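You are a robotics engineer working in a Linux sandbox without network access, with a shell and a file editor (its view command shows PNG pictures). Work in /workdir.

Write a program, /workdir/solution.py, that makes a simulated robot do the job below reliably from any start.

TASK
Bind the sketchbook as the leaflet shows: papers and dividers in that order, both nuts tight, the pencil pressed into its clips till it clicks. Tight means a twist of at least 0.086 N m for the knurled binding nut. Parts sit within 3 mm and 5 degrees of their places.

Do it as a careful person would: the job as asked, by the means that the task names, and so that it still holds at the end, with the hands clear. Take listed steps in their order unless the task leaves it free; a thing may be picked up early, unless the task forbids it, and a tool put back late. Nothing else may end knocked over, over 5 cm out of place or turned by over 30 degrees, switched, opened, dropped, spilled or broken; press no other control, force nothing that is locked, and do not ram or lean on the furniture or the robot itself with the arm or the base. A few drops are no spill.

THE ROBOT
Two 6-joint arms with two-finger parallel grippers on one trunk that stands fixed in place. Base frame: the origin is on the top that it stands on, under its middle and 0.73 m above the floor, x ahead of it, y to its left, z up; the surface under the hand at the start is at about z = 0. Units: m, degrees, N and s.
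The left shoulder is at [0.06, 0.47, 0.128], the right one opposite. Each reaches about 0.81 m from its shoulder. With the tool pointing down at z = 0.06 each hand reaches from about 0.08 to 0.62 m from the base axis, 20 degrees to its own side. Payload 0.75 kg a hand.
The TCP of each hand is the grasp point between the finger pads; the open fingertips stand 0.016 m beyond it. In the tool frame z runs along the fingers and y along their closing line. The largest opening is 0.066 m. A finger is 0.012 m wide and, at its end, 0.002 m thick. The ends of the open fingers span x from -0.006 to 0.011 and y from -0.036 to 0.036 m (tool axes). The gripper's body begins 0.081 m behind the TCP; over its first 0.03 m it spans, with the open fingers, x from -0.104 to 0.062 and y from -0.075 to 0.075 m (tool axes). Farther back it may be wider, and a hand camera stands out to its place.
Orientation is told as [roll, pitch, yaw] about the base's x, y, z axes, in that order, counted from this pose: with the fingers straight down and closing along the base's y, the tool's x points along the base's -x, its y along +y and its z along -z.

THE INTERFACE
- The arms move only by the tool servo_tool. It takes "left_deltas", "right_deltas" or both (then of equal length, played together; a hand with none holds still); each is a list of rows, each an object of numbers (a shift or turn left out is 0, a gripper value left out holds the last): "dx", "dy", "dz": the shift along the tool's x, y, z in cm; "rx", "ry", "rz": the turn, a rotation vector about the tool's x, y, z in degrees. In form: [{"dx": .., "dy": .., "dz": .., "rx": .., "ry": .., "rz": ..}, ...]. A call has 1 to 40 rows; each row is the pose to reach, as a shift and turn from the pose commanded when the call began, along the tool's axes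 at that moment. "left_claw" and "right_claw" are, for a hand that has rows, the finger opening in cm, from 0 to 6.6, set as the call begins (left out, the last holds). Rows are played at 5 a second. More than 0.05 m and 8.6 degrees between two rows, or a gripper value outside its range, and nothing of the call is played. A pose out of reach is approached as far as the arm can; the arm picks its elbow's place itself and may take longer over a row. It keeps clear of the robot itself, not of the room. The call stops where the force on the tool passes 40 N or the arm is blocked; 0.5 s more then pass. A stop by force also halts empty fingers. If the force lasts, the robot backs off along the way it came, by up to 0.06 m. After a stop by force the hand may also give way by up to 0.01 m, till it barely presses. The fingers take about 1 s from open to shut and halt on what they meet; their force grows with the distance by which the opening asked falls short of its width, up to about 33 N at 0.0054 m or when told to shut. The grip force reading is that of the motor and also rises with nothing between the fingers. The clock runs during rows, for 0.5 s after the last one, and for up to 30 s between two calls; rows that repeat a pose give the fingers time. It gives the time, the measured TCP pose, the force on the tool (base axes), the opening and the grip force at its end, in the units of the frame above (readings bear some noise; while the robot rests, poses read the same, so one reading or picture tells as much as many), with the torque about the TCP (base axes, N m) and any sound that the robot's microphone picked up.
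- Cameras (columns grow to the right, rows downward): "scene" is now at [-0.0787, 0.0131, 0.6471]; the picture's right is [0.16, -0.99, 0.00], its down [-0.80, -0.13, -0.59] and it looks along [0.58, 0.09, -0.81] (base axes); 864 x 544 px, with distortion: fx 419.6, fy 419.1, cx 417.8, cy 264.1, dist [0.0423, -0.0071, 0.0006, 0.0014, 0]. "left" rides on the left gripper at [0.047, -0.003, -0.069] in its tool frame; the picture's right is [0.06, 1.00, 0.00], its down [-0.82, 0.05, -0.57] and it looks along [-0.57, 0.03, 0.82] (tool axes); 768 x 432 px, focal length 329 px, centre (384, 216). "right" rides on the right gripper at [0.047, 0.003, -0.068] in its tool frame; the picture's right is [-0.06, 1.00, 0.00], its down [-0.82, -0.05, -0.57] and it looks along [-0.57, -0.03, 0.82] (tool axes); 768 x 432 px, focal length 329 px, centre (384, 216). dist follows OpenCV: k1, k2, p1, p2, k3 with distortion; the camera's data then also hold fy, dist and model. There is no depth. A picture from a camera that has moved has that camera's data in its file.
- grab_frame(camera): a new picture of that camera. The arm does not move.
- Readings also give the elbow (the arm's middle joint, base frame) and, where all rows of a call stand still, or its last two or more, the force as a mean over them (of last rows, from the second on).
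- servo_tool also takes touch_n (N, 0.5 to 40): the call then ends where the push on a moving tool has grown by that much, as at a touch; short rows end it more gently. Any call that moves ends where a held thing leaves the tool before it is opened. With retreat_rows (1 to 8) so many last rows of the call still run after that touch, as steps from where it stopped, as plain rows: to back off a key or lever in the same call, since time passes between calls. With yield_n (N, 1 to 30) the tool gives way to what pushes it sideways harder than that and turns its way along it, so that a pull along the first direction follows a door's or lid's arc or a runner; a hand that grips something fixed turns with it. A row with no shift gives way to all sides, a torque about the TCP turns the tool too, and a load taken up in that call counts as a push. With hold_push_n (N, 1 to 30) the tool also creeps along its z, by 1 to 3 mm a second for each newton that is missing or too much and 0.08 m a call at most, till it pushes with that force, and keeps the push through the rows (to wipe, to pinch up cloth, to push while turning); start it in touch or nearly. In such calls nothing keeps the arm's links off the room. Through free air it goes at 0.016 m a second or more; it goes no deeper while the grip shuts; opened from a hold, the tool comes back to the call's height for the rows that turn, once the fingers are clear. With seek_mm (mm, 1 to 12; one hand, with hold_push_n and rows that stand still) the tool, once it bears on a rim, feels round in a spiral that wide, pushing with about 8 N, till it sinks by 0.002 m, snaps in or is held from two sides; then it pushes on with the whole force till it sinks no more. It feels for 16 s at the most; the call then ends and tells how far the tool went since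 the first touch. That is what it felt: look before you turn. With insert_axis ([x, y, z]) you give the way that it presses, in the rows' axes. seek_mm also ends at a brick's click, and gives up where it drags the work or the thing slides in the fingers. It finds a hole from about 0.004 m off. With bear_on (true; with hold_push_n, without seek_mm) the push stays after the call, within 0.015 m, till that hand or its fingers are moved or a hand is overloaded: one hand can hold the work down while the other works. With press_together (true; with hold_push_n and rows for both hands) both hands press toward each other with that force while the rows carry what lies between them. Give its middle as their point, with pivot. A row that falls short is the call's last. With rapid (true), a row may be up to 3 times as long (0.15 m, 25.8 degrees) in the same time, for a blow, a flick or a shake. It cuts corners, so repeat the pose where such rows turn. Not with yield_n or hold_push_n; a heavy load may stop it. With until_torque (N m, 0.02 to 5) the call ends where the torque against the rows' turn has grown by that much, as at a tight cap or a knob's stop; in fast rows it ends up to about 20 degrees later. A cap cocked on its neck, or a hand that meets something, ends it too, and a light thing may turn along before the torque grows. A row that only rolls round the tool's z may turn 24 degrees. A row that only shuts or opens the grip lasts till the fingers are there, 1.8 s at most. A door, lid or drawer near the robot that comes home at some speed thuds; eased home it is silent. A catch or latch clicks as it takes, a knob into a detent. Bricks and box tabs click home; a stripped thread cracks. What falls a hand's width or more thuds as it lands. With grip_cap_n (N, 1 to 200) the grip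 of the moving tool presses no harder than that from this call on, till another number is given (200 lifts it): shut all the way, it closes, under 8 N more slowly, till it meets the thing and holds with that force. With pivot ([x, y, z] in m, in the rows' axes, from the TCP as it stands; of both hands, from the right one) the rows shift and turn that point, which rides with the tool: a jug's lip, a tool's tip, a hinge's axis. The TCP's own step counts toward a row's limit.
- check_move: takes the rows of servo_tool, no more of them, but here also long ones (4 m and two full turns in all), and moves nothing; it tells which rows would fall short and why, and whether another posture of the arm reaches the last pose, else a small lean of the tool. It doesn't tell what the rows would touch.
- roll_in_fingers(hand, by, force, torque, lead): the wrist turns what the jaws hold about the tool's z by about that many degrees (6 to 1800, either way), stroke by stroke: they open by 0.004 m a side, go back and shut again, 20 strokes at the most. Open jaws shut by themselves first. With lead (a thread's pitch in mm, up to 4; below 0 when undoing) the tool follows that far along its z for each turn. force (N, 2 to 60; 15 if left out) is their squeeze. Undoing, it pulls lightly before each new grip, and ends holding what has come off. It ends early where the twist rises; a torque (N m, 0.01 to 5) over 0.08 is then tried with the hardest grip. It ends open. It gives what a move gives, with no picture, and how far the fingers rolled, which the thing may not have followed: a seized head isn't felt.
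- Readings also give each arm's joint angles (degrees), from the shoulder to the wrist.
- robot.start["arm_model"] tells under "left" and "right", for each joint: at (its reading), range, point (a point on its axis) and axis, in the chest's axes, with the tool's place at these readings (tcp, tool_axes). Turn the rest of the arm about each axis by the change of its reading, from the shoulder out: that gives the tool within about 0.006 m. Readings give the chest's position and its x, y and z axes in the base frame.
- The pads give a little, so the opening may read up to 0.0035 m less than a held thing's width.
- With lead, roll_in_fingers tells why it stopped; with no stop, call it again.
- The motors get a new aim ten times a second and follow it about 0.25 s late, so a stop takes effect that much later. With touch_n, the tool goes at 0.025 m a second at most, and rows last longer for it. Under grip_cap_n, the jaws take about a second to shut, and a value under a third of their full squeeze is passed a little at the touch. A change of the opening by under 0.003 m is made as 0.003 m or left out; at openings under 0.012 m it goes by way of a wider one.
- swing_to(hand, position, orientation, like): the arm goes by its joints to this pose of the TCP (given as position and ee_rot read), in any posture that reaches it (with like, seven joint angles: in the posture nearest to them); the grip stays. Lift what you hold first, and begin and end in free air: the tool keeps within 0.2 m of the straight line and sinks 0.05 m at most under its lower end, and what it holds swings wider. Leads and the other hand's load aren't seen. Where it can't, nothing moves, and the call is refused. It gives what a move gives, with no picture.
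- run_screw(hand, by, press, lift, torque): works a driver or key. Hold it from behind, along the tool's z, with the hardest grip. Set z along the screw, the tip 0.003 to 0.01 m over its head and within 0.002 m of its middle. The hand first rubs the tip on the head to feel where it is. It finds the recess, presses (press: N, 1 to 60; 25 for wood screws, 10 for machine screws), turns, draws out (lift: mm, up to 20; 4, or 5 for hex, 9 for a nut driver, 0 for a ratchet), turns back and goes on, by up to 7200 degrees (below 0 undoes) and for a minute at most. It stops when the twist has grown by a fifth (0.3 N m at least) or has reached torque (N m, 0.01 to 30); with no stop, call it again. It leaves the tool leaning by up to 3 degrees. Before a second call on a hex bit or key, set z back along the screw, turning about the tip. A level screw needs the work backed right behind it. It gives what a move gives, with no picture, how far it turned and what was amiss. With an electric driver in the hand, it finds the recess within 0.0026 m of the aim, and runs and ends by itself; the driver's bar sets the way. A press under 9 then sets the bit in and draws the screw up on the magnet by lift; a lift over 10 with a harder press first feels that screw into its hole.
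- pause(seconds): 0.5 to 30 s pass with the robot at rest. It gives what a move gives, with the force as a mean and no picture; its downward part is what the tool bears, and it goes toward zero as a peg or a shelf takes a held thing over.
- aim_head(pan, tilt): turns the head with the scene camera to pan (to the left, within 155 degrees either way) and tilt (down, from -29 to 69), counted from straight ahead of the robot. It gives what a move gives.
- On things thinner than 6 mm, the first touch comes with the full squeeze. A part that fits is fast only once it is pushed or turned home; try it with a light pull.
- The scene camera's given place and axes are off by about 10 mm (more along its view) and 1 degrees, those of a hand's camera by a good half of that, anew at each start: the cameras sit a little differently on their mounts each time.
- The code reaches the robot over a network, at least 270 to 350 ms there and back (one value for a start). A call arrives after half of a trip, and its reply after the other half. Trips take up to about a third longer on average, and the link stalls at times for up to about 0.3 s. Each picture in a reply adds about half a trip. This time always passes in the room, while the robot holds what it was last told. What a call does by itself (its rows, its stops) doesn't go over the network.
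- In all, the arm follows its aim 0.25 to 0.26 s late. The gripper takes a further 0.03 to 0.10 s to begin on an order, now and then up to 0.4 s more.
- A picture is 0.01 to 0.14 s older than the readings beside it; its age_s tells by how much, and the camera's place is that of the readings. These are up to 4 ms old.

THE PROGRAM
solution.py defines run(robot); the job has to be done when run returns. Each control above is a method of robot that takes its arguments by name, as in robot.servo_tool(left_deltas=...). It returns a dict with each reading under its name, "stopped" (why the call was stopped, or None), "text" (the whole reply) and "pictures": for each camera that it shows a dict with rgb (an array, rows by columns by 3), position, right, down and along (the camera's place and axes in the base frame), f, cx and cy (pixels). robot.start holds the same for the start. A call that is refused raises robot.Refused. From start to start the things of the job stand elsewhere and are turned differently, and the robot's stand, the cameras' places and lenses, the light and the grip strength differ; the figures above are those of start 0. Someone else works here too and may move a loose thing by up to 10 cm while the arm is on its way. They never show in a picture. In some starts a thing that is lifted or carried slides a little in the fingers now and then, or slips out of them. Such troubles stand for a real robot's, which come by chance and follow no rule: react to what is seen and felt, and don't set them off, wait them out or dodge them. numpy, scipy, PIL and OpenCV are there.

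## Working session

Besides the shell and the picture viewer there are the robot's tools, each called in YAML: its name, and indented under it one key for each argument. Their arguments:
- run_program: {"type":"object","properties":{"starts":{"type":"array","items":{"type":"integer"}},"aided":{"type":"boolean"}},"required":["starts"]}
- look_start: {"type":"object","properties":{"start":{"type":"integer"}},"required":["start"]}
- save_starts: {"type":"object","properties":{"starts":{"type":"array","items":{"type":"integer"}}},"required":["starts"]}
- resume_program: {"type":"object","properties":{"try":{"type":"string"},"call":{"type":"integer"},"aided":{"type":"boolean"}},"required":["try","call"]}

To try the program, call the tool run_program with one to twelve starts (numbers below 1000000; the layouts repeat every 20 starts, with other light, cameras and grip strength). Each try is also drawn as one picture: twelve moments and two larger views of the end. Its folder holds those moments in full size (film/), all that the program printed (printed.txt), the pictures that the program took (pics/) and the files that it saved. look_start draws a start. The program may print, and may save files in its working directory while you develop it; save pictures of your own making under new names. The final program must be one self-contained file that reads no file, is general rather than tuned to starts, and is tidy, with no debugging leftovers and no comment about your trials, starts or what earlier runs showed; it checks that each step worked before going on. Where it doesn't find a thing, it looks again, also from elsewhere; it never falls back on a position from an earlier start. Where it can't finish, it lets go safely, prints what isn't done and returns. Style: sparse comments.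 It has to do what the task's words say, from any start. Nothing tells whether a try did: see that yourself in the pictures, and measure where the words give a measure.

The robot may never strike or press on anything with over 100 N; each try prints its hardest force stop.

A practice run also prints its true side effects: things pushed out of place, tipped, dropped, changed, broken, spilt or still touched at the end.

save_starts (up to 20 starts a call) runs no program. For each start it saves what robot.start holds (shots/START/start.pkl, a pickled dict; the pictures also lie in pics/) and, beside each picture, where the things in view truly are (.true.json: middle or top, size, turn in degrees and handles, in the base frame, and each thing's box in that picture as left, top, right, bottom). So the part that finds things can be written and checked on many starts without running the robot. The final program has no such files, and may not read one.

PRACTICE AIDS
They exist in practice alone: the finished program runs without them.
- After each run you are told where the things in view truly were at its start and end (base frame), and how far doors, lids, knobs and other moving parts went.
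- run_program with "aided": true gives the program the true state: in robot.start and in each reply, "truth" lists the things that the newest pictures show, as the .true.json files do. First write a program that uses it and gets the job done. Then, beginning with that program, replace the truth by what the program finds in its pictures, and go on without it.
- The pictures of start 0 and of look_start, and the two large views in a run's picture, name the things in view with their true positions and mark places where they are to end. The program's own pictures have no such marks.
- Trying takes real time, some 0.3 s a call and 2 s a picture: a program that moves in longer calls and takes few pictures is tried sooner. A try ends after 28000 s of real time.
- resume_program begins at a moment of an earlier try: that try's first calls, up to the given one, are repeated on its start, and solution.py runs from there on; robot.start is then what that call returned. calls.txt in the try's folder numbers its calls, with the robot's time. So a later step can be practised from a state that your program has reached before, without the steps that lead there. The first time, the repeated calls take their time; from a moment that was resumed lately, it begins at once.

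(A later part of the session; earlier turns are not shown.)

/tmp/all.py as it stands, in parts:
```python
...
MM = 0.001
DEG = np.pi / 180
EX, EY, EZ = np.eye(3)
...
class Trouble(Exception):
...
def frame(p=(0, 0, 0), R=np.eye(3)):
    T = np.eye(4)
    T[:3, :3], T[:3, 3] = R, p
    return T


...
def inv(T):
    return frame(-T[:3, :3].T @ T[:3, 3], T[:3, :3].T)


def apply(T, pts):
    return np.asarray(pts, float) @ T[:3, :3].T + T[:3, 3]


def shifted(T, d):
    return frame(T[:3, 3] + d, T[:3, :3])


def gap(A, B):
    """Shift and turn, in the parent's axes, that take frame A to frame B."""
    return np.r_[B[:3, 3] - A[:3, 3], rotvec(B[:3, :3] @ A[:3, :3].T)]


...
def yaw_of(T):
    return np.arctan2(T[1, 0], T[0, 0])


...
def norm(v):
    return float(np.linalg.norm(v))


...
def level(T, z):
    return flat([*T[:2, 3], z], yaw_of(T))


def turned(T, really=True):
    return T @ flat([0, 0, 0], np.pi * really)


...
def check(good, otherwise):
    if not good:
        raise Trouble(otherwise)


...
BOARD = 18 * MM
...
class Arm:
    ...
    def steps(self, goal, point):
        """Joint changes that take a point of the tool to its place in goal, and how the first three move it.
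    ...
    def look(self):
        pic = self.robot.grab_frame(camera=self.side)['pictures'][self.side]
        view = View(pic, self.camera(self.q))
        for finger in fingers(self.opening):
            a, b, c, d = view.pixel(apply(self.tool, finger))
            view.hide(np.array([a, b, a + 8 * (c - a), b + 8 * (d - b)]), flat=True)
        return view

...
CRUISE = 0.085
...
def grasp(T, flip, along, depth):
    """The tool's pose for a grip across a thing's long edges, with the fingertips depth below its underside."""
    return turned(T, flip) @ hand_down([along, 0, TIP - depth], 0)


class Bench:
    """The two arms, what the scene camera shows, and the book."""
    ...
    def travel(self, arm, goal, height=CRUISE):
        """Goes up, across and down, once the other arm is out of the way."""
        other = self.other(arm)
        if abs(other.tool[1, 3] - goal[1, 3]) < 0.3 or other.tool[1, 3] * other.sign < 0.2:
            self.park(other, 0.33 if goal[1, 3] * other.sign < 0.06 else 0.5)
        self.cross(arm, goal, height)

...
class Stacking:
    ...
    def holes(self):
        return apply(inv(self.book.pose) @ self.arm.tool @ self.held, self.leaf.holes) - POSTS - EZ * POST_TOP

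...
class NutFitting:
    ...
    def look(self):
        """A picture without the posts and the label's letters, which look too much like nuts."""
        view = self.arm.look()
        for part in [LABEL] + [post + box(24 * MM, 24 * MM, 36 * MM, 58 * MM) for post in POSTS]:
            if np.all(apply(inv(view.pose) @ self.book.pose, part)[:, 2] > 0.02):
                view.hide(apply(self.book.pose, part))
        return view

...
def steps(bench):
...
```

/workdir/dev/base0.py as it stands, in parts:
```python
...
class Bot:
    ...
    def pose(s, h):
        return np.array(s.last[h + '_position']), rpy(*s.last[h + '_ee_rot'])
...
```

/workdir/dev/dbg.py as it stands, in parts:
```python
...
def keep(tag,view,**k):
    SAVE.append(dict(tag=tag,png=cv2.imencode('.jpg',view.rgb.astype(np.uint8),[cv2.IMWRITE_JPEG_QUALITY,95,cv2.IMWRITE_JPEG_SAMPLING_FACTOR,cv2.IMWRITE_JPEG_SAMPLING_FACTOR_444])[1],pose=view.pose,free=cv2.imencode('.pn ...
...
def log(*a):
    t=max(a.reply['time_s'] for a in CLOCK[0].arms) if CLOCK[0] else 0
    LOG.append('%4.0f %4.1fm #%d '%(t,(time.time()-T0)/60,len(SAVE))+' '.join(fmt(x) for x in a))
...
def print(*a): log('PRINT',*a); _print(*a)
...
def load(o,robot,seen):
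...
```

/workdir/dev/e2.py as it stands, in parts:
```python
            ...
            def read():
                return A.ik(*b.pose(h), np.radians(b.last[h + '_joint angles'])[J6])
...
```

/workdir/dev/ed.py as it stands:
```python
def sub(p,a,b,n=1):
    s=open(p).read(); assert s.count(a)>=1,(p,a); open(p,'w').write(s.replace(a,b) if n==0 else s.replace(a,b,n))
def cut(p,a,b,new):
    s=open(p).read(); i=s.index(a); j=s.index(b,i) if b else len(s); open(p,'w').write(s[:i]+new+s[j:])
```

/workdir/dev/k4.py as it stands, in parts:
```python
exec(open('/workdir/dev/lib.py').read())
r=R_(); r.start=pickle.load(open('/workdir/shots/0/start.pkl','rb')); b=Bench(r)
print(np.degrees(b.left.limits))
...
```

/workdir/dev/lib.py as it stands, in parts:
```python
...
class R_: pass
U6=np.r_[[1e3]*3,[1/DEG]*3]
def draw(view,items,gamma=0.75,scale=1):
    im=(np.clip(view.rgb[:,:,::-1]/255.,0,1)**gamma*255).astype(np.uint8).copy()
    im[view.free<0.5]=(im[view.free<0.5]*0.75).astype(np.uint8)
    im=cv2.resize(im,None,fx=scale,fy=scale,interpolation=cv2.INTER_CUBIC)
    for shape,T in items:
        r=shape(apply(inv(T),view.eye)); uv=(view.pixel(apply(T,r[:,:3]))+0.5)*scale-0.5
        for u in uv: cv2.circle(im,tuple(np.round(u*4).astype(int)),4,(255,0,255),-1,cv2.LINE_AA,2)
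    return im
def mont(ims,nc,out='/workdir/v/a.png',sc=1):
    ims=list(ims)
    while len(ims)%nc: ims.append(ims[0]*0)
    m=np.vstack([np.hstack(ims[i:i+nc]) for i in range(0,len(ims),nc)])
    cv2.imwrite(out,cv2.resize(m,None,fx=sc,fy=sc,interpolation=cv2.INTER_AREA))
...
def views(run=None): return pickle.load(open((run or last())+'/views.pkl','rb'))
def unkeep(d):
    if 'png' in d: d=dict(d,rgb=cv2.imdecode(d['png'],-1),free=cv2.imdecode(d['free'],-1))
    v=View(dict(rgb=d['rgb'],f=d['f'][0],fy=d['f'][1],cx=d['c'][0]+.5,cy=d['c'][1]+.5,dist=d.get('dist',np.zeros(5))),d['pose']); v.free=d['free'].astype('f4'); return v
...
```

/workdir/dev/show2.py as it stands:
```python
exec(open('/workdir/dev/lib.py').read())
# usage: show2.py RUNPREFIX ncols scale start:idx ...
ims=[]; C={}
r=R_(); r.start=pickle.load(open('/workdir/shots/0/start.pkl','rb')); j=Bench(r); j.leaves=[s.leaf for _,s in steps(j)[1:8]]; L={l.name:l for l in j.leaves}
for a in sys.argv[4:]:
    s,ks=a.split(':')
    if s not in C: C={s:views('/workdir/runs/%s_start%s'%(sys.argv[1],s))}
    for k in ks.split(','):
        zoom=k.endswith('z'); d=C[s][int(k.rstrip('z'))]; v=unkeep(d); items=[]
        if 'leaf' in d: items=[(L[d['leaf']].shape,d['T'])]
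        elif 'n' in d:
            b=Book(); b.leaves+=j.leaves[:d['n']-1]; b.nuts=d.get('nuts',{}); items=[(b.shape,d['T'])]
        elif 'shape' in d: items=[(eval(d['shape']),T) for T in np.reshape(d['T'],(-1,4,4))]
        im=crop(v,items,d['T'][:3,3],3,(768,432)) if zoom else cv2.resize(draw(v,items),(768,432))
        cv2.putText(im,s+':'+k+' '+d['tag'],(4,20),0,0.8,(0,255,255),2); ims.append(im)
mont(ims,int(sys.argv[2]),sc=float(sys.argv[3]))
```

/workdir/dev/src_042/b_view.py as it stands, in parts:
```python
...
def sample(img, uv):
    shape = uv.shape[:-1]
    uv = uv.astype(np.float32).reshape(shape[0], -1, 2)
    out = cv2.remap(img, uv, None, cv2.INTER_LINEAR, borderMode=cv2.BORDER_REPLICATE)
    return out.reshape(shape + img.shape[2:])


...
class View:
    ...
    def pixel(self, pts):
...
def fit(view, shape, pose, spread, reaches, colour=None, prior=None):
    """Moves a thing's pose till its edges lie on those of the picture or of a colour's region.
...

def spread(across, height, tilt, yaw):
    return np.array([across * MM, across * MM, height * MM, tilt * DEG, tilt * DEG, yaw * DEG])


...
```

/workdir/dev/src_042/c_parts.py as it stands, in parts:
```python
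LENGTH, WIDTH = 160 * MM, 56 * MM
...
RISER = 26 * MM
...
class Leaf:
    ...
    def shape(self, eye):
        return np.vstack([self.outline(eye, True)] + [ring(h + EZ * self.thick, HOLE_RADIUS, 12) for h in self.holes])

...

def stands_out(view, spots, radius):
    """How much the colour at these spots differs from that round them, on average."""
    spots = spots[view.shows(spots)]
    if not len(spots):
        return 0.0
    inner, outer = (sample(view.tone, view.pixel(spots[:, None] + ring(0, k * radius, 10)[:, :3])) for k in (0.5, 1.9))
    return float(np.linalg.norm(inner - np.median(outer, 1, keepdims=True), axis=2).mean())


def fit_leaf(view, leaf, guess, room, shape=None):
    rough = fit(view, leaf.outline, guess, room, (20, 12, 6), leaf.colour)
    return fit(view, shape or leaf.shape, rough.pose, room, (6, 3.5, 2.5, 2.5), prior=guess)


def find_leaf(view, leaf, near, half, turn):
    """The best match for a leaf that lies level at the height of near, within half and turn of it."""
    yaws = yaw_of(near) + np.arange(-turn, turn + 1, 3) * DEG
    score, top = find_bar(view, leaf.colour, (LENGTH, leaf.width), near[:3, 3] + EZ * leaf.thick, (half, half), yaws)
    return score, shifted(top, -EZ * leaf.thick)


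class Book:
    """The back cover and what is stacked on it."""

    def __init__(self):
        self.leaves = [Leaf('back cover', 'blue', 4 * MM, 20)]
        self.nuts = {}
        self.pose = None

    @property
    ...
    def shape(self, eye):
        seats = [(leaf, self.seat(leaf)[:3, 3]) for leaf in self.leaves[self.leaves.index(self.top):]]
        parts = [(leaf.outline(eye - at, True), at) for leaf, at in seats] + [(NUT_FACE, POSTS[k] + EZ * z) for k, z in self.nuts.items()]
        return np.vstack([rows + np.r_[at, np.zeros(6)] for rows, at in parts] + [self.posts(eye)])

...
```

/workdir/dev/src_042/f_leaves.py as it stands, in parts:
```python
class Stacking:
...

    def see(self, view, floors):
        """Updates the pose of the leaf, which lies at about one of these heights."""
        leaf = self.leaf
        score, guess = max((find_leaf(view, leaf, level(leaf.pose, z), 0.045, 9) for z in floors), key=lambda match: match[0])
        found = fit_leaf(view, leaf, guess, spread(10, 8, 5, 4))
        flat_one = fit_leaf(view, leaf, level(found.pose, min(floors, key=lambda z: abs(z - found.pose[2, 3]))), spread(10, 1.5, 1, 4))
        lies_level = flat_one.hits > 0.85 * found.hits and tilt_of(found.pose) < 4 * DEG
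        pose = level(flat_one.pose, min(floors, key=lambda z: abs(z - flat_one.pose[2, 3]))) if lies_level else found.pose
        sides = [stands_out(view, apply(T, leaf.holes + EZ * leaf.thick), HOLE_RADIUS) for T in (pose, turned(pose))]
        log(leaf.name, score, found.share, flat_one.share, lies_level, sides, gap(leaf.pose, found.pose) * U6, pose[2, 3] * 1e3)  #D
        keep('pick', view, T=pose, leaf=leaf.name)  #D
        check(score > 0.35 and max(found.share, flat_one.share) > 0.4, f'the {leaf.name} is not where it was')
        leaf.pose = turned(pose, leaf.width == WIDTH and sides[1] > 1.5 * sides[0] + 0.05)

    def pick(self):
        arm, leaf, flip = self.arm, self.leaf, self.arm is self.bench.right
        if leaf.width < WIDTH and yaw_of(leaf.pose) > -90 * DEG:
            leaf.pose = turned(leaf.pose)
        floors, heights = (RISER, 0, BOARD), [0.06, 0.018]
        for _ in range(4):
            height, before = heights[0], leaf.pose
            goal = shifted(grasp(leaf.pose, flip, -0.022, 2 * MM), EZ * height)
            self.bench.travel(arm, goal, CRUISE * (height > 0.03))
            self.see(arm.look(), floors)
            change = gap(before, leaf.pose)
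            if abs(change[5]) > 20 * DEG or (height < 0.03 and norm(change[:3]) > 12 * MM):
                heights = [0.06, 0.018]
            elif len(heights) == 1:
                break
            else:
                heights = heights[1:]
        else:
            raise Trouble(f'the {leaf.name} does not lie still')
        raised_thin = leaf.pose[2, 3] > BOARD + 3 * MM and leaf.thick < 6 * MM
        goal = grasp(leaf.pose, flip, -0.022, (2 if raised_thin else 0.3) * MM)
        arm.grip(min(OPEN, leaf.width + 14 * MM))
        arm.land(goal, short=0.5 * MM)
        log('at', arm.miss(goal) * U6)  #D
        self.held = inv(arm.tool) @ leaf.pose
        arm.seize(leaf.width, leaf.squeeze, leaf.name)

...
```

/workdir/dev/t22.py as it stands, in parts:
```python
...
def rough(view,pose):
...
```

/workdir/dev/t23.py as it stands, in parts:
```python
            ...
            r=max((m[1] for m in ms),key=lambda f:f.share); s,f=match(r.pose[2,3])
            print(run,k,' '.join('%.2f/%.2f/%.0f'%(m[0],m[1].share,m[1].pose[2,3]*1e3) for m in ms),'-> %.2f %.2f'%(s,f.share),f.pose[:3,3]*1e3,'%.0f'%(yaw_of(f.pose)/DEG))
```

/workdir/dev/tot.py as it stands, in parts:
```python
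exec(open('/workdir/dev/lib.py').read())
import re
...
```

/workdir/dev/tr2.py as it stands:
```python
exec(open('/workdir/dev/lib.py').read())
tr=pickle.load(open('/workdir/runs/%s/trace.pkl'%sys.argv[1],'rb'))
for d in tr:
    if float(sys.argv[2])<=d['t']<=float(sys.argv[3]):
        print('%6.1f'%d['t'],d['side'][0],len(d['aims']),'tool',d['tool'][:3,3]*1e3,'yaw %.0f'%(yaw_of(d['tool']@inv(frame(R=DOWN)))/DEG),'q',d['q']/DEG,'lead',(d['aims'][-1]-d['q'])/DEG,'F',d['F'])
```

```bash
cd /workdir && python dev/tr2.py 042_start20 840 870 | cut -c1-230; python dev/show2.py 042 3 0.8 20:94,95,96 37:65z,67z,82z
```

```text
 840.3 r 5 tool [260.29 -15.42  98.21] yaw 82 q [ 69.52  28.63  74.32  -4.06  76.64 -16.43] lead [-0.05 -1.28 -0.46  0.05 -0.02  0.02] F [-4.4, -8.3, -4.6]
 843.4 r 8 tool [258.94 -18.53  67.18] yaw 82 q [ 69.52  29.88  78.35  -4.05  71.72 -15.99] lead [ 0.04 -0.3   0.17 -0.01 -0.41 -0.25] F [2.4, 4.1, 6.5]
 844.7 r 2 tool [259.36 -17.95  64.09] yaw 83 q [ 69.49  29.84  79.04  -4.01  70.51 -16.66] lead [-0.02 -2.89  0.23 -0.01 -0.49 -0.  ] F [6.8, 17.5, -1.9]
 846.0 r 2 tool [259.55 -17.96  68.09] yaw 82 q [ 69.47  29.4   79.    -4.02  70.7  -16.49] lead [-0.03 -2.74 -0.53  0.03 -0.06  0.2 ] F [-1.7, -2.8, -9.3]
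 848.3 r 7 tool [259.98 -18.04  62.81] yaw 82 q [ 69.38  29.98  79.07  -3.92  70.38 -16.59] lead [ 0.04 -0.06 -0.64 -0.07  0.44  0.11] F [-0.5, -1.1, 4.9]
 851.0 r 9 tool [260.51 -17.34  63.32] yaw -124 q [  69.34   30.01   78.92   -3.89   70.3  -170.39] lead [-0.01 -1.29 -0.42 -0.    0.21 -0.61] F [1.0, 3.8, -1.4]
 853.5 r 4 tool [259.38 -18.93  61.19] yaw -124 q [  69.43   29.87   79.58   -3.99   69.91 -170.04] lead [ 0.1  -2.51  0.1   0.04 -0.24 -0.02] F [8.3, 20.2, -0.7]
 858.4 r 17 tool [259.52 -20.32  60.07] yaw -105 q [ 69.38  29.93  79.7   -4.04  70.06 170.58] lead [ 0.01  0.18 -0.19  0.08 -0.03  0.42] F [-4.9, -13.8, 4.9]
 863.1 r 17 tool [260.49 -21.14  56.52] yaw -124 q [  69.32   30.43   79.56   -4.28   70.21 -170.16] lead [ 0.01 -1.76 -0.43  0.26 -0.03 -0.84] F [0.8, 0.1, -3.5]
 865.6 l 5 tool [301.02 500.82 221.3 ] yaw 0 q [ -6.79 -22.02 113.5    2.11  91.82  -1.47] lead [-0.05 -0.86  0.08 -0.   -0.23 -0.1 ] F [6.1, 0.1, 4.0]
 867.5 r 5 tool [260.31 -20.64  57.44] yaw -124 q [  69.33   30.36   79.5    -4.19   70.21 -170.49] lead [-0.06 -1.19 -0.52 -0.06  0.13  0.33] F [-0.8, -0.8, -1.3]
 869.9 r 7 tool [260.12 -19.86  99.92] yaw -123 q [  69.33   28.08   74.91   -4.04   77.08 -170.8 ] lead [ 0.04 -2.5  -0.98 -0.03  0.36  0.17] F [-1.1, -1.2, -8.6]
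```

View /workdir/v/a.png

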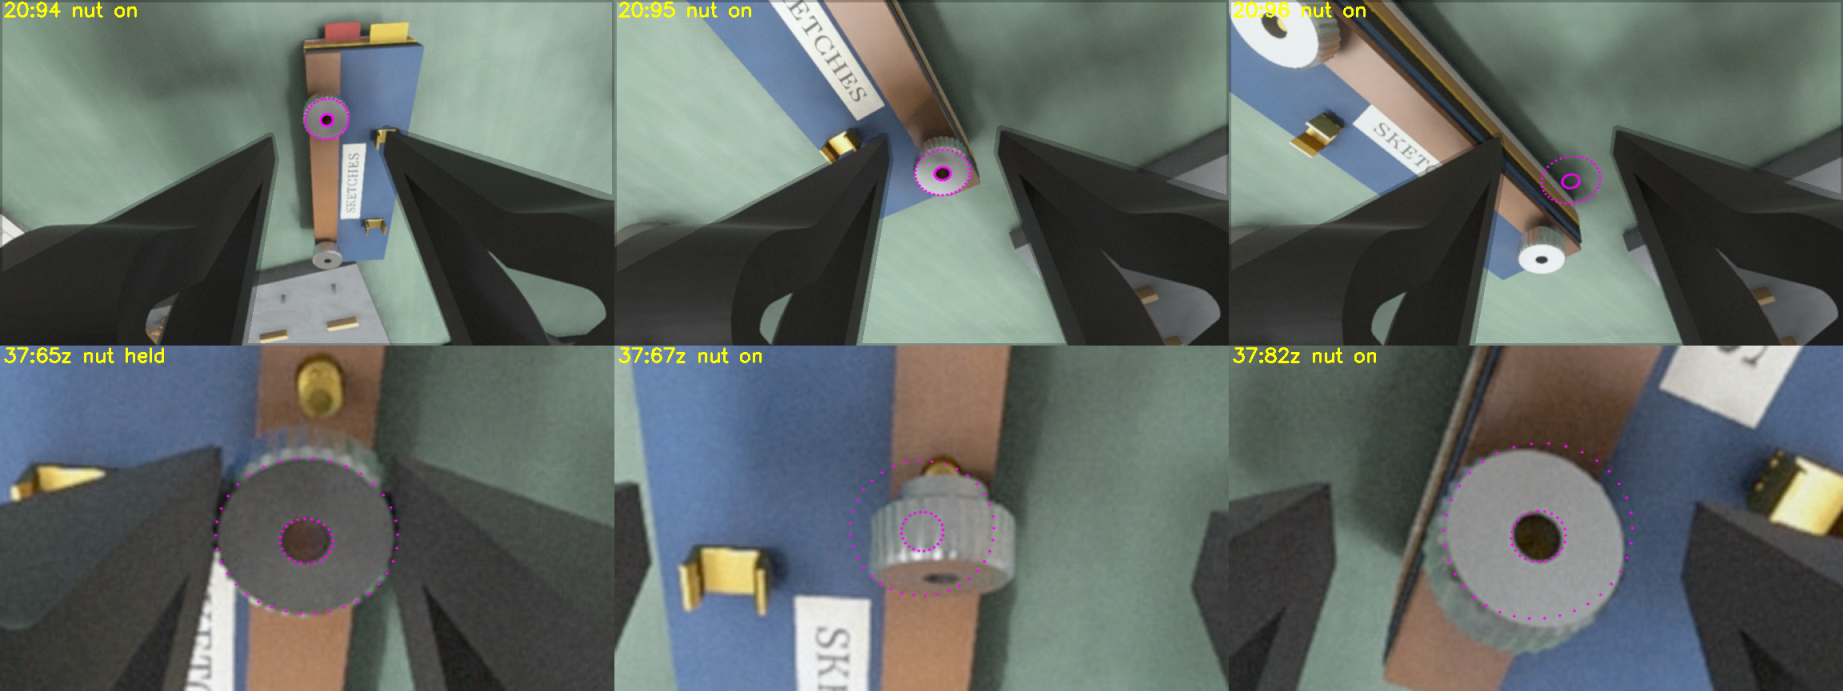

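```bash
cd /workdir && for d in runs/04[012]_start*; do grep -E "nut held|sunk|wiggled|sought|MARK fitting|PRINT fitting|nut on" $d/log.txt | awk -v d=$d '/nut held/{s=$7" "$8" "$9" tilt "$10; on=1} /sunk|wiggled|sought/{s=s" | "$4" "$5" "$6" "$7; w=w+1} /nut on/{if(on&&w>0){print substr(d,6),w,s," ON ",$6,$7; on=0;w=0}}' ; done | sort -k2,2n | awk '$2>1 || NR%5==0' | cut -c1-200; echo; for d in runs/04[012]_start*; do grep -c sunk $d/log.txt; done | paste -sd+ | bc
```

```text
040_start27 1 [0.40 0.19 10.5] tilt 1.91 | sunk [-0.87 -0.45 -4.68]  ON  0.71 0.87
041_start1 1 [0.80 0.10 10.6] tilt 0.73 | sunk [-0.60 0.33 -5.12]  ON  0.60 0.92
041_start18 1 [3.04 0.11 8.33] tilt 0.78 | sunk [-1.29 -0.75 -4.64]  ON  0.62 0.90
041_start30 1 [0.39 0.15 11.1] tilt 1.78 | sunk [-0.91 0.61 -4.67]  ON  0.70 0.77
042_start23 1 [-1.00 -0.01 10.9] tilt 1.19 | sunk [-1.07 -0.25 -6.09]  ON  0.65 0.93
042_start26 1 [0.55 -0.13 9.97] tilt 0.35 | sunk [-0.68 -0.50 -5.82]  ON  0.68 0.87
040_start12 2 [-0.29 0.05 10.00] tilt 0.73 | sunk [-0.43 0.01 -1.54] | wiggled [-0.62 -0.01 -4.87]  ON  0.60 0.88
040_start13 2 [0.98 0.32 10.2] tilt 2.53 | sunk [-0.90 0.04 -4.40] | wiggled [1.45 -1.03 -4.54]  ON  0.67 0.87
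040_start15 2 [-0.57 -0.03 10.7] tilt 15.69 | sunk [0.27 -0.86 0.29] | wiggled [1.70 -2.37 -5.63]  ON  0.48 0.72
040_start15 2 [0.43 0.17 9.97] tilt 1.26 | sunk [-0.32 -0.14 -4.35] | wiggled [0.49 -1.58 -5.67]  ON  0.61 0.80
040_start16 2 [-0.23 0.28 10.6] tilt 1.23 | sunk [0.20 -1.00 -3.26] | wiggled [2.30 -1.78 -6.44]  ON  0.68 0.85
040_start16 2 [0.79 0.35 10.3] tilt 0.69 | sunk [0.15 0.09 -0.98] | wiggled [-1.08 -0.77 -5.45]  ON  0.68 0.85
040_start30 2 [-0.50 0.35 10.1] tilt 2.85 | sunk [-0.78 -0.17 -4.06] | wiggled [2.08 0.07 -4.34]  ON  0.65 0.85
040_start31 2 [0.64 0.05 11.0] tilt 2.33 | sunk [0.11 -0.49 -4.49] | wiggled [1.85 -0.12 -4.85]  ON  0.63 0.93
040_start34 2 [0.06 -0.11 10.5] tilt 0.38 | sunk [-1.15 1.35 -4.46] | wiggled [-0.28 2.90 -4.44]  ON  0.59 0.85
040_start34 2 [0.57 -0.12 11.0] tilt 0.87 | sunk [-1.57 0.87 -3.58] | wiggled [1.23 0.35 -3.97]  ON  0.66 0.90
041_start1 2 [1.63 0.21 9.64] tilt 0.13 | sunk [-0.49 0.41 -4.50] | wiggled [-0.49 -0.33 -5.47]  ON  0.62 0.82
041_start10 2 [-0.06 0.05 10.5] tilt 0.44 | sunk [-0.53 0.08 -4.06] | wiggled [2.24 -0.20 -5.24]  ON  0.63 0.93
041_start14 2 [0.13 -0.14 9.87] tilt 1.08 | sunk [1.62 1.10 0.27] | wiggled [2.41 0.85 -5.18]  ON  0.62 0.92
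041_start19 2 [-0.85 0.04 9.59] tilt 1.14 | sunk [0.38 -0.30 -0.38] | wiggled [0.90 -0.97 -5.36]  ON  0.64 0.83
041_start27 2 [0.41 0.07 9.18] tilt 1.28 | sunk [-0.39 -0.21 -0.93] | wiggled [-0.90 -0.91 -4.86]  ON  0.71 0.97
041_start30 2 [-0.86 -0.09 9.76] tilt 2.67 | sunk [-0.78 -0.41 -4.03] | wiggled [1.54 -0.12 -4.18]  ON  0.67 0.83
041_start39 2 [0.16 0.06 10.1] tilt 0.70 | sunk [1.32 -0.21 1.38] | wiggled [2.89 -0.71 -3.45]  ON  0.69 0.95
041_start7 2 [-0.45 -0.19 10.2] tilt 0.79 | sunk [-0.73 -0.18 -4.34] | wiggled [-0.13 -0.72 -5.35]  ON  0.78 1.00
041_start8 2 [-0.29 0.07 10.5] tilt 0.99 | sunk [-0.62 0.31 -4.48] | wiggled [0.04 -1.02 -4.86]  ON  0.65 0.92
042_start20 2 [0.04 -0.04 10.7] tilt 0.16 | sunk [0.56 0.03 -0.06] | wiggled [-0.61 0.69 -4.70]  ON  0.71 0.97
042_start21 2 [0.12 -0.28 10.6] tilt 1.29 | sunk [-1.02 -0.23 -3.08] | wiggled [0.67 0.34 -5.35]  ON  0.63 0.87
042_start21 2 [0.46 -0.06 10.3] tilt 1.25 | sunk [-0.07 0.34 -1.45] | wiggled [-0.63 -0.88 -5.91]  ON  0.71 0.90
042_start22 2 [0.09 0.03 10.9] tilt 0.74 | sunk [-0.52 -0.40 -4.49] | wiggled [0.64 -0.00 -4.67]  ON  0.62 0.80
042_start29 2 [-0.25 0.21 10.1] tilt 2.41 | sunk [1.75 0.88 -0.82] | wiggled [3.05 1.90 -6.29]  ON  0.67 0.80
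042_start35 2 [-1.41 0.14 10.4] tilt 2.16 | sunk [-0.12 0.42 -2.42] | wiggled [1.58 0.38 -5.28]  ON  0.68 0.85
042_start36 2 [-0.48 0.02 10.3] tilt 0.50 | sunk [0.32 -0.20 -0.47] | wiggled [-0.39 -0.02 -4.97]  ON  0.69 0.85
040_start39 3 [-0.20 0.13 10.8] tilt 0.45 | sunk [0.88 1.24 -1.77] | wiggled [2.53 1.81 -2.07] | sought [1.45 -8.79 -8.13]  ON  0.68 0.93
041_start18 3 [0.27 0.19 10.3] tilt 0.51 | sunk [-1.36 -0.08 -0.09] | wiggled [1.19 2.50 -0.09] | sought [2.31 0.57 -7.20]  ON  0.67 0.90
041_start39 3 [-0.54 0.04 10.8] tilt 1.51 | sunk [-0.01 -0.20 -1.08] | wiggled [2.05 0.75 -1.56] | sought [-0.56 -1.35 -7.59]  ON  0.67 0.87
042_start32 3 [-1.25 -0.07 9.48] tilt 0.83 | sunk [-0.10 1.27 -0.47] | wiggled [1.31 1.64 -0.84] | sought [-0.81 0.80 -6.25]  ON  0.41 0.52
042_start37 3 [2.61 0.34 10.5] tilt 6.10 | sunk [0.60 -0.18 2.41] | wiggled [3.46 1.85 0.81] | sought [3.96 3.17 -5.70]  ON  0.32 0.58
bash: bc: command not found
```

```bash
cd /workdir && cat dev/lib.py | head -60 && cat dev/ed.py && cat src/a_geom.py | sed -n 1,102p | grep -E "^def |^class " 
```

```text
import pickle,glob,sys,time,os
open('/tmp/all.py','w').write(''.join(open(f).read() for f in sorted(glob.glob('/workdir/src/*.py')))); exec(compile(open('/tmp/all.py').read(),'/tmp/all.py','exec'))
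np.set_printoptions(precision=2,suppress=True,linewidth=200)
class R_: pass
U6=np.r_[[1e3]*3,[1/DEG]*3]
def draw(view,items,gamma=0.75,scale=1):
    im=(np.clip(view.rgb[:,:,::-1]/255.,0,1)**gamma*255).astype(np.uint8).copy()
    im[view.free<0.5]=(im[view.free<0.5]*0.75).astype(np.uint8)
    im=cv2.resize(im,None,fx=scale,fy=scale,interpolation=cv2.INTER_CUBIC)
    for shape,T in items:
        r=shape(apply(inv(T),view.eye)); uv=(view.pixel(apply(T,r[:,:3]))+0.5)*scale-0.5
        for u in uv: cv2.circle(im,tuple(np.round(u*4).astype(int)),4,(255,0,255),-1,cv2.LINE_AA,2)
    return im
def mont(ims,nc,out='/workdir/v/a.png',sc=1):
    ims=list(ims)
    while len(ims)%nc: ims.append(ims[0]*0)
    m=np.vstack([np.hstack(ims[i:i+nc]) for i in range(0,len(ims),nc)])
    cv2.imwrite(out,cv2.resize(m,None,fx=sc,fy=sc,interpolation=cv2.INTER_AREA))
def plot(series,w=480,h=320,title=''):
    im=np.full((h,w,3),255,np.uint8); X=np.concatenate([np.asarray(s[0],float) for s in series]); Y=np.concatenate([np.asarray(s[1],float) for s in series])
    x0,x1,y0,y1=X.min(),X.max()+1e-9,Y.min(),Y.max()+1e-9
    for k,(x,y) in enumerate(series):
        c=[(200,0,0),(0,0,200),(0,150,0),(0,0,0),(200,0,200)][k%5]
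        P=np.c_[40+(np.asarray(x)-x0)/(x1-x0)*(w-50),h-20-(np.asarray(y)-y0)/(y1-y0)*(h-40)].astype(np.int32)
        cv2.polylines(im,[P],False,c,1,cv2.LINE_AA)
        for p in P: cv2.circle(im,tuple(int(v) for v in p),2,c,-1)
    for t,p in (('%.2f'%y1,(0,24)),('%.2f'%y0,(0,h-22)),('%.2f'%x0,(40,h-4)),('%.2f'%x1,(w-50,h-4)),(title,(w//2,12))): cv2.putText(im,t,p,0,0.4,(0,0,0))
    return im
def log(*a): print(*a)
def keep(*a,**k): pass
def views(run=None): return pickle.load(open((run or last())+'/views.pkl','rb'))
def unkeep(d):
    if 'png' in d: d=dict(d,rgb=cv2.imdecode(d['png'],-1),free=cv2.imdecode(d['free'],-1))
    v=View(dict(rgb=d['rgb'],f=d['f'][0],fy=d['f'][1],cx=d['c'][0]+.5,cy=d['c'][1]+.5,dist=d.get('dist',np.zeros(5))),d['pose']); v.free=d['free'].astype('f4'); return v
def crop(v,items,at,scale=6,size=(384,384),gamma=0.75):
    u=np.round(v.pixel(at)).astype(int); w,h=size[0]//scale,size[1]//scale; x0,y0=u[0]-w//2,u[1]-h//2
    im=(np.clip(v.rgb[:,:,::-1]/255.,0,1)**gamma*255).astype(np.uint8); im=cv2.copyMakeBorder(im,400,400,400,400,0)
    x0=np.clip(x0,-399,v.rgb.shape[1]+399-w); y0=np.clip(y0,-399,v.rgb.shape[0]+399-h)
    im=cv2.resize(im[y0+400:y0+400+h,x0+400:x0+400+w],size,interpolation=cv2.INTER_CUBIC)
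    for k,(shape,T) in enumerate(items):
        r=shape(apply(inv(T),v.eye)); uv=(v.pixel(apply(T,r[:,:3]))-[x0,y0]+0.5)*np.array(size)/[w,h]-0.5
        for p in uv: cv2.circle(im,tuple(np.round(p*4).astype(int)),5,[(255,0,255),(0,0,255),(255,255,0)][k%3],-1,cv2.LINE_AA,2)
    return im
def last(): return sorted(glob.glob('/workdir/runs/*'))[-1]
def mark(*a): pass
def sub(p,a,b,n=1):
    s=open(p).read(); assert s.count(a)>=1,(p,a); open(p,'w').write(s.replace(a,b) if n==0 else s.replace(a,b,n))
def cut(p,a,b,new):
    s=open(p).read(); i=s.index(a); j=s.index(b,i) if b else len(s); open(p,'w').write(s[:i]+new+s[j:])
class Trouble(Exception):
def rot(vec):
def rotvec(R):
def frame(p=(0, 0, 0), R=np.eye(3)):
def flat(p, yaw):
def inv(T):
def apply(T, pts):
def shifted(T, d):
def gap(A, B):
def nudged(T, d):
def yaw_of(T):
def tilt_of(T):
def wrap(a):
def unit(v):
def norm(v):
def hand_down(p, yaw, lean=0.0):
def backed(T, d):
def level(T, z):
def turned(T, really=True):
def raised(T, z):
def check(good, otherwise):
```

```bash
cd /workdir && python - <<'E'
exec(open('dev/ed.py').read())
sub('src/b_view.py','''def spread(across''','''def slide(view, shape, pose, reach):
    """For a long thing whose sides fit: the score and pose, either way round, at which its other edges fit best."""
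    best, shifts = (-1.0, pose), EX * np.arange(-reach, reach, 0.6 * MM)[:, None, None]
    for handicap, T in ((0, pose), (0.05, turned(pose))):
        rows = shape(apply(inv(T), view.eye))
        rows = rows[np.abs(rows[:, 3]) < 0.99]
        uv, ahead = (view.pixel(apply(T, rows[:, :3] + shifts + d * rows[:, 3:6])) for d in (0, MM))
        angle, grain = 2 * np.arctan2(*(ahead - uv).transpose(2, 0, 1)[::-1]), sample(view.grain(), uv)
        scores = -(grain[..., 0] * np.cos(angle) + grain[..., 1] * np.sin(angle)).sum(1)
        scores = scores / np.maximum(sample(view.free, uv).sum(1), 0.4 * len(rows)) - handicap
        if scores.max() > best[0]:
            best = (float(scores.max()), T @ frame(shifts[np.argmax(scores), 0]))
    return best


def spread(across''')
sub('src/c_parts.py','''class Book:''','''def locate_leaf(view, leaf, near, floors):
    """The score and the fit of a leaf that lies near this pose, level on one of these floors or leaning on something.

    Sheen can hide the colour of a leaf's end, so its place along its length is taken from its edges and holes.
    """
    score, fits = 0, []
    for z in floors:
        match, guess = find_leaf(view, leaf, level(near, z), 0.045, 9)
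        score = max(score, match)
        for room in (spread(10, 0.5, 0.3, 4), spread(10, 8, 5, 4)):
            guess = slide(view, leaf.shape, fit_leaf(view, leaf, guess, room).pose, 0.06)[1]
            fits.append(fit(view, leaf.shape, guess, room * [0.3, 0.3, 2, 2, 2, 0.5], (4, 2.5, 2.5)))
    level_ones, free = fits[::2], max(fits, key=lambda found: found.share)
    k = np.argmax([found.share for found in level_ones])
    if level_ones[k].share < 0.88 * free.share:
        return score, free
    level_ones[k].pose = level(level_ones[k].pose, floors[k])
    return score, level_ones[k]


class Book:''')
E
cat > dev/t24.py <<'E'
exec(open('/workdir/dev/lib.py').read())
r=R_(); r.start=pickle.load(open('/workdir/shots/0/start.pkl','rb')); j=Bench(r); L={s.leaf.name:s.leaf for _,s in steps(j)[1:8]}
rng=np.random.default_rng(0); ims=[]
for run in sys.argv[1:]:
    V=views('/workdir/runs/'+run)
    for k,d in enumerate(V):
        if d['tag']!='pick': continue
        v=unkeep(d); leaf=L[d['leaf']]; t=time.time()
        score,f=locate_leaf(v,leaf,level(d['T'],RISER),(RISER,0,BOARD)); g=gap(d['T'],f.pose)*U6
        odd=np.abs(g[:3]).max()>2 or abs(g[5])>2 or f.share<0.75 or abs(f.pose[2,3]-RISER)>1e-4
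        if odd:
            print(run,k,leaf.name,'%.2f %.2f'%(score,f.share),g,'z %.1f'%(f.pose[2,3]*1e3),'%.1fs'%(time.time()-t),flush=True)
            im=draw(v,[(leaf.shape,f.pose)])[:,150:620]; cv2.putText(im,'%s:%d %.2f z%.0f'%(run[-2:],k,f.share,f.pose[2,3]*1e3),(4,24),0,0.9,(0,255,255),2); ims.append(im)
mont(ims[:40],8,sc=0.5)
E
timeout 550 python dev/t24.py 042_start24 042_start32 042_start36 042_start22 042_start26
```

```text
042_start24 43 black block 0.69 0.99 [ -2.52 -28.9    0.     0.     0.    -0.06] z 26.0 0.3s
042_start24 44 black block 0.56 0.99 [-0.24 -3.29  0.    0.    0.   -0.13] z 26.0 0.3s
042_start24 45 black block 0.71 0.95 [-1.26 -6.42  0.    0.    0.   -0.01] z 26.0 0.3s
042_start24 50 black block 0.64 0.77 [ -0.96 -34.    -7.05   1.9    8.96 179.28] z 26.0 0.3s
042_start24 51 black block 0.64 0.72 [-0.08 -3.7  -0.86 -0.81 -5.51  0.43] z 29.8 0.3s
042_start24 52 black block 0.68 0.77 [  0.43 -18.41   2.12  -0.04  -1.06   0.13] z 36.9 0.3s
042_start24 53 black block 0.67 0.76 [ 0.15 -4.18  4.13 -2.69  0.42  0.13] z 30.1 0.3s
042_start24 56 black block 0.63 0.56 [ -1.24 -39.61  -6.61   5.71   0.1   -1.01] z 26.0 0.3s
042_start24 57 black block 0.61 0.89 [-0.18 -3.42 -0.58  0.79  0.16 -0.2 ] z 28.4 0.3s
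042_start24 58 black block 0.64 0.84 [ -0.65 -35.06  -3.7    1.09  -0.43  -0.13] z 28.8 0.3s
042_start24 59 black block 0.62 0.91 [ 0.04 -3.83  2.62 -3.75  0.05  0.03] z 28.6 0.3s
042_start24 62 black block 0.63 0.62 [ -1.12 -35.12  -6.53   5.81   1.86  -0.84] z 26.0 0.3s
042_start24 63 black block 0.60 0.96 [ 0.08 -3.71 -0.24 -0.01 -3.79  0.26] z 28.6 0.3s
042_start24 64 black block 0.68 0.76 [  0.36 -20.09   2.14  -3.63  18.83 178.96] z 35.9 0.3s
042_start24 65 black block 0.62 0.93 [ 0.04 -4.57  2.82 -3.73 -0.03  0.02] z 28.8 0.3s
042_start24 68 black block 0.64 0.75 [   0.27  -22.42    2.17    5.68  -18.28 -178.93] z 35.1 0.3s
042_start24 69 black block 0.60 0.96 [ 0.05 -4.09  2.82 -3.75  0.04  0.03] z 28.8 0.3s
042_start24 70 black block 0.63 0.62 [ -1.12 -30.1   -6.87   5.57  -1.05  -0.66] z 26.0 0.3s
042_start24 71 black block 0.62 0.91 [-0.22 -3.42 -0.71  0.74  0.21 -0.21] z 28.6 0.4s
042_start32 34 yellow divider 0.64 0.73 [ 17.42 -56.25   0.     0.     0.     0.1 ] z 26.0 0.3s
042_start32 36 yellow divider 0.69 0.99 [-12.3   39.97   0.53  -0.44  -0.29  -0.01] z 26.5 0.3s
042_start32 40 yellow divider 0.66 0.65 [ 17.84 -58.47   0.     0.     0.    -0.12] z 26.0 0.3s
042_start32 42 yellow divider 0.67 0.71 [ 17.9  -58.33   0.     0.     0.     0.02] z 26.0 0.3s
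042_start32 46 yellow divider 0.66 0.76 [ 17.6  -57.13   0.     0.     0.    -0.01] z 26.0 0.3s
042_start32 48 yellow divider 0.67 0.65 [ 18.31 -59.42   0.     0.     0.    -0.01] z 26.0 0.3s
042_start32 58 black block 0.70 0.99 [-1.19 -7.15 -8.9  -0.82  0.41  0.02] z 26.0 0.3s
042_start32 59 black block 0.67 0.96 [-1.21  1.06 -6.02 -4.36 -0.33  0.98] z 26.0 0.3s
042_start36 43 black block 0.67 0.98 [ -3.2    1.63 -10.93  -8.38  -4.55   1.98] z 26.0 0.3s
042_start36 44 black block 0.65 0.99 [ 1.57 -5.12  0.    0.    0.   -0.74] z 26.0 0.3s
042_start36 45 black block 0.67 0.99 [ -3.32   2.13 -10.79  -8.34  -4.59   1.99] z 26.0 0.3s
042_start36 46 black block 0.65 0.97 [ 1.55 -5.15  0.    0.    0.   -0.74] z 26.0 0.3s
042_start36 49 black block 0.67 0.95 [ -3.14   1.76 -11.1   -8.56  -4.69   1.92] z 26.0 0.3s
042_start36 50 black block 0.65 0.97 [ 1.57 -5.15  0.    0.    0.   -0.72] z 26.0 0.3s
042_start36 51 black block 0.67 0.99 [-3.4   2.69 -9.94 -8.28 -4.42  1.95] z 26.0 0.3s
042_start22 48 yellow divider 0.69 1.00 [ 1.69 16.09  0.    0.    0.    0.01] z 26.0 0.3s
042_start22 49 yellow divider 0.51 1.00 [ 2.87 26.76  0.    0.    0.    0.03] z 26.0 0.3s
042_start22 73 yellow divider 0.89 1.00 [ 0.   -0.06 -8.    0.    0.   -0.01] z 18.0 0.3s
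042_start22 74 yellow divider 0.88 0.98 [ 0.55 -2.01  2.35 -0.51  4.36  0.  ] z 26.0 0.3s
042_start22 79 black block 0.72 0.99 [-1.01 -6.14 -7.33 -0.59 -0.06  0.04] z 26.0 0.3s
042_start22 80 black block 0.66 0.88 [-1.05  1.4  -5.05 -4.21 -0.69  0.94] z 26.0 0.3s
042_start26 32 yellow divider 0.72 0.67 [ 17.08 -59.65   0.     0.     0.    -0.02] z 26.0 0.3s
042_start26 33 yellow divider 0.47 1.00 [-25.88  90.65  -0.31  -0.45   0.19   0.03] z 25.7 0.3s
042_start26 34 yellow divider 0.85 1.00 [-11.54  40.44   0.     0.     0.     0.  ] z 26.0 0.3s
042_start26 43 black block 0.75 0.95 [-0.94 -4.68  0.    0.    0.   -0.01] z 26.0 0.3s
```

```bash
cd /workdir && python - <<'E'
exec(open('dev/ed.py').read())
cut('src/c_parts.py','def locate_leaf','class Book:','''def locate_leaf(view, leaf, near, floors):
    """The score and the fit of a leaf that lies near this pose, level on one of these floors or leaning on something.

    Sheen can hide the colour of a leaf's end, so its place along its length is taken from its edges and holes.
    """
    def settle(rough, room):
        return fit(view, leaf.shape, slide(view, leaf.shape, rough.pose, 0.1)[1], room, (4, 2.5, 2.5))
    score, on_floors, leaning = 0, [], [settle(fit(view, leaf.shape, near, spread(5, 1, 1, 2), (9, 5, 3)), spread(3, 3, 3, 2))]
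    for z in floors:
        match, guess = find_leaf(view, leaf, level(near, z), 0.045, 9)
        score = max(score, match)
        on_floors.append(settle(fit_leaf(view, leaf, guess, spread(10, 0.5, 0.3, 4)), spread(3, 1, 0.6, 2)))
        leaning.append(settle(fit_leaf(view, leaf, guess, spread(10, 8, 5, 4)), spread(3, 10, 8, 2)))
    k, other = np.argmax([found.share for found in on_floors]), max(leaning, key=lambda found: found.share)
    on_floors[k].pose = level(on_floors[k].pose, floors[k])
    return score, on_floors[k] if on_floors[k].share > 0.85 * other.share else other


''')
cut('src/c_parts.py','def stands_out','def fit_leaf','')
cut('src/f_leaves.py','    def see(self','        raised_thin','''    def see(self, view):
        """Updates the pose of the leaf; gives how much that changed."""
        leaf, before = self.leaf, self.leaf.pose
        score, found = locate_leaf(view, leaf, before, (RISER, 0, BOARD))
        log(leaf.name, score, found.share, gap(before, found.pose) * U6, found.pose[2, 3] * 1e3)  #D
        keep('pick', view, T=found.pose, leaf=leaf.name, near=before)  #D
        check(score > 0.35 and found.share > 0.4, f'the {leaf.name} is not where it was')
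        leaf.pose = found.pose
        return norm(gap(before, leaf.pose)[:3]), abs(gap(before, leaf.pose)[5])

    def pick(self):
        arm, leaf, flip = self.arm, self.leaf, self.arm is self.bench.right
        if leaf.width < WIDTH and yaw_of(leaf.pose) > -90 * DEG:
            leaf.pose = turned(leaf.pose)
        close, by_way_of = False, CRUISE
        for _ in range(6):
            goal = shifted(grasp(leaf.pose, flip, -0.022, 2 * MM), EZ * (0.018 if close else 0.06))
            self.bench.travel(arm, goal, by_way_of)
            shift, turn = self.see(arm.look())
            if close and shift < 12 * MM and turn < 8 * DEG:
                break
            close, by_way_of = turn < 20 * DEG, CRUISE * (close or turn > 20 * DEG)
        else:
            raise Trouble(f'the {leaf.name} does not lie still')
''')
E
grep -n "stands_out" src/*.py; sed -i 's/score,f=locate_leaf(v,leaf,level(d\[.T.\],RISER)/score,f=locate_leaf(v,leaf,prev if prev is not None and V[k-1].get("tag")=="pick" else level(d["T"],RISER)/; s/^rng=/prev=None; rng=/; s/        odd=/        prev=f.pose; odd=/' dev/t24.py; timeout 550 python dev/t24.py 042_start24 042_start32 042_start36 042_start22 042_start26 042_start20 042_start23 042_start35
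```

```text
042_start24 43 black block 0.69 0.99 [ -2.52 -28.9    0.     0.     0.    -0.06] z 26.0 0.3s
042_start24 44 black block 0.56 0.99 [-0.24 -3.29  0.    0.    0.   -0.13] z 26.0 0.3s
042_start24 45 black block 0.71 0.95 [-1.26 -6.42  0.    0.    0.   -0.01] z 26.0 0.3s
042_start24 50 black block 0.64 0.96 [ -0.89 -29.64  -4.55   1.92  -1.14  -0.26] z 28.5 0.3s
042_start24 51 black block 0.62 0.84 [-0.4  -4.49 -2.11 -1.59 -6.01  0.74] z 28.5 0.4s
042_start24 52 black block 0.66 0.91 [ -1.69 -34.42  -8.76   6.26  -1.5   -0.44] z 26.0 0.3s
042_start24 53 black block 0.65 0.77 [ 0.67 -4.33  6.06 -4.42 -0.39  0.63] z 32.1 0.3s
042_start24 56 black block 0.63 0.94 [ -0.76 -29.88  -3.94   1.75   0.22  -0.33] z 28.7 0.3s
042_start24 57 black block 0.61 0.89 [-0.18 -3.42 -0.58  0.79  0.16 -0.2 ] z 28.4 0.4s
042_start24 58 black block 0.66 0.99 [ -0.71 -29.25  -4.04   1.03  -0.36  -0.14] z 28.5 0.3s
042_start24 59 black block 0.61 0.91 [ 0.04 -3.83  2.62 -3.75  0.05  0.03] z 28.6 0.4s
042_start24 62 black block 0.63 0.75 [   0.31  -20.65    2.13    5.26  -18.35 -178.95] z 34.7 0.3s
042_start24 63 black block 0.58 0.96 [ 0.08 -3.71 -0.24 -0.01 -3.78  0.26] z 28.6 0.4s
042_start24 64 black block 0.66 0.92 [ -1.43 -33.58  -7.71   6.03   1.26  -0.56] z 26.0 0.3s
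042_start24 65 black block 0.62 0.93 [ 0.04 -4.57  2.81 -3.73 -0.03  0.02] z 28.8 0.4s
042_start24 68 black block 0.64 0.91 [ -1.07 -31.35  -6.97   5.76   3.03  -0.51] z 26.0 0.3s
042_start24 69 black block 0.59 0.96 [ 0.05 -4.09  2.82 -3.75  0.03  0.03] z 28.8 0.4s
042_start24 70 black block 0.65 1.00 [ -0.76 -30.55  -4.46   1.72  -0.92  -0.2 ] z 28.4 0.3s
042_start24 71 black block 0.62 0.91 [-0.22 -3.42 -0.71  0.74  0.21 -0.21] z 28.6 0.4s
042_start32 34 yellow divider 0.64 1.00 [-15.05  48.86   0.     0.     0.    -0.  ] z 26.0 0.3s
042_start32 36 yellow divider 0.67 0.98 [-12.3   39.97   0.     0.     0.    -0.01] z 26.0 0.3s
042_start32 40 yellow divider 0.66 1.00 [-14.34  46.59   0.     0.     0.    -0.01] z 26.0 0.3s
042_start32 42 yellow divider 0.64 1.00 [-14.33  46.79   0.     0.     0.    -0.01] z 26.0 0.3s
042_start32 46 yellow divider 0.66 1.00 [-14.76  47.87   0.     0.     0.    -0.  ] z 26.0 0.3s
042_start32 48 yellow divider 0.64 1.00 [-14.07  45.63   0.     0.     0.    -0.02] z 26.0 0.3s
042_start32 58 black block 0.70 0.99 [-1.19 -7.15 -8.9  -0.82  0.41  0.02] z 26.0 0.4s
042_start32 59 black block 0.68 0.96 [-1.21  1.06 -6.02 -4.36 -0.33  0.98] z 26.0 0.4s
042_start36 43 black block 0.67 0.98 [ -3.2    1.63 -10.93  -8.38  -4.55   1.98] z 26.0 0.4s
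042_start36 44 black block 0.65 0.99 [ 1.57 -5.12  0.    0.    0.   -0.74] z 26.0 0.4s
042_start36 45 black block 0.68 0.99 [ -3.32   2.13 -10.79  -8.34  -4.59   1.99] z 26.0 0.4s
042_start36 46 black block 0.66 0.97 [ 1.55 -5.15  0.    0.    0.   -0.74] z 26.0 0.4s
042_start36 49 black block 0.67 0.95 [ -3.14   1.76 -11.1   -8.56  -4.69   1.92] z 26.0 0.4s
042_start36 50 black block 0.65 0.98 [ 1.57 -5.15  0.    0.    0.   -0.72] z 26.0 0.4s
042_start36 51 black block 0.67 0.99 [-3.4   2.69 -9.94 -8.28 -4.42  1.95] z 26.0 0.4s
042_start22 48 yellow divider 0.69 1.00 [ 1.69 16.09  0.    0.    0.    0.01] z 26.0 0.3s
042_start22 49 yellow divider 0.51 1.00 [ 2.87 26.76  0.    0.    0.    0.03] z 26.0 0.3s
042_start22 73 yellow divider 0.89 1.00 [ 0.   -0.06 -8.    0.    0.   -0.01] z 18.0 0.3s
042_start22 74 yellow divider 0.89 0.98 [ 0.55 -2.01  2.35 -0.51  4.36  0.  ] z 26.0 0.3s
042_start22 79 black block 0.72 0.99 [-1.01 -6.14 -7.33 -0.59 -0.06  0.04] z 26.0 0.3s
042_start22 80 black block 0.65 0.88 [-1.05  1.4  -5.05 -4.21 -0.69  0.94] z 26.0 0.3s
042_start26 32 yellow divider 0.70 1.00 [-13.19  46.08   0.     0.     0.    -0.01] z 26.0 0.4s
042_start26 33 yellow divider 0.48 1.00 [-25.88  90.64   0.     0.     0.     0.03] z 26.0 0.4s
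042_start26 34 yellow divider 0.85 1.00 [-11.54  40.44   0.     0.     0.     0.  ] z 26.0 0.4s
042_start26 43 black block 0.75 0.95 [-0.94 -4.68  0.    0.    0.   -0.01] z 26.0 0.4s
042_start20 41 black block 0.73 1.00 [-0.39 -6.29  0.    0.    0.    0.02] z 26.0 0.4s
```

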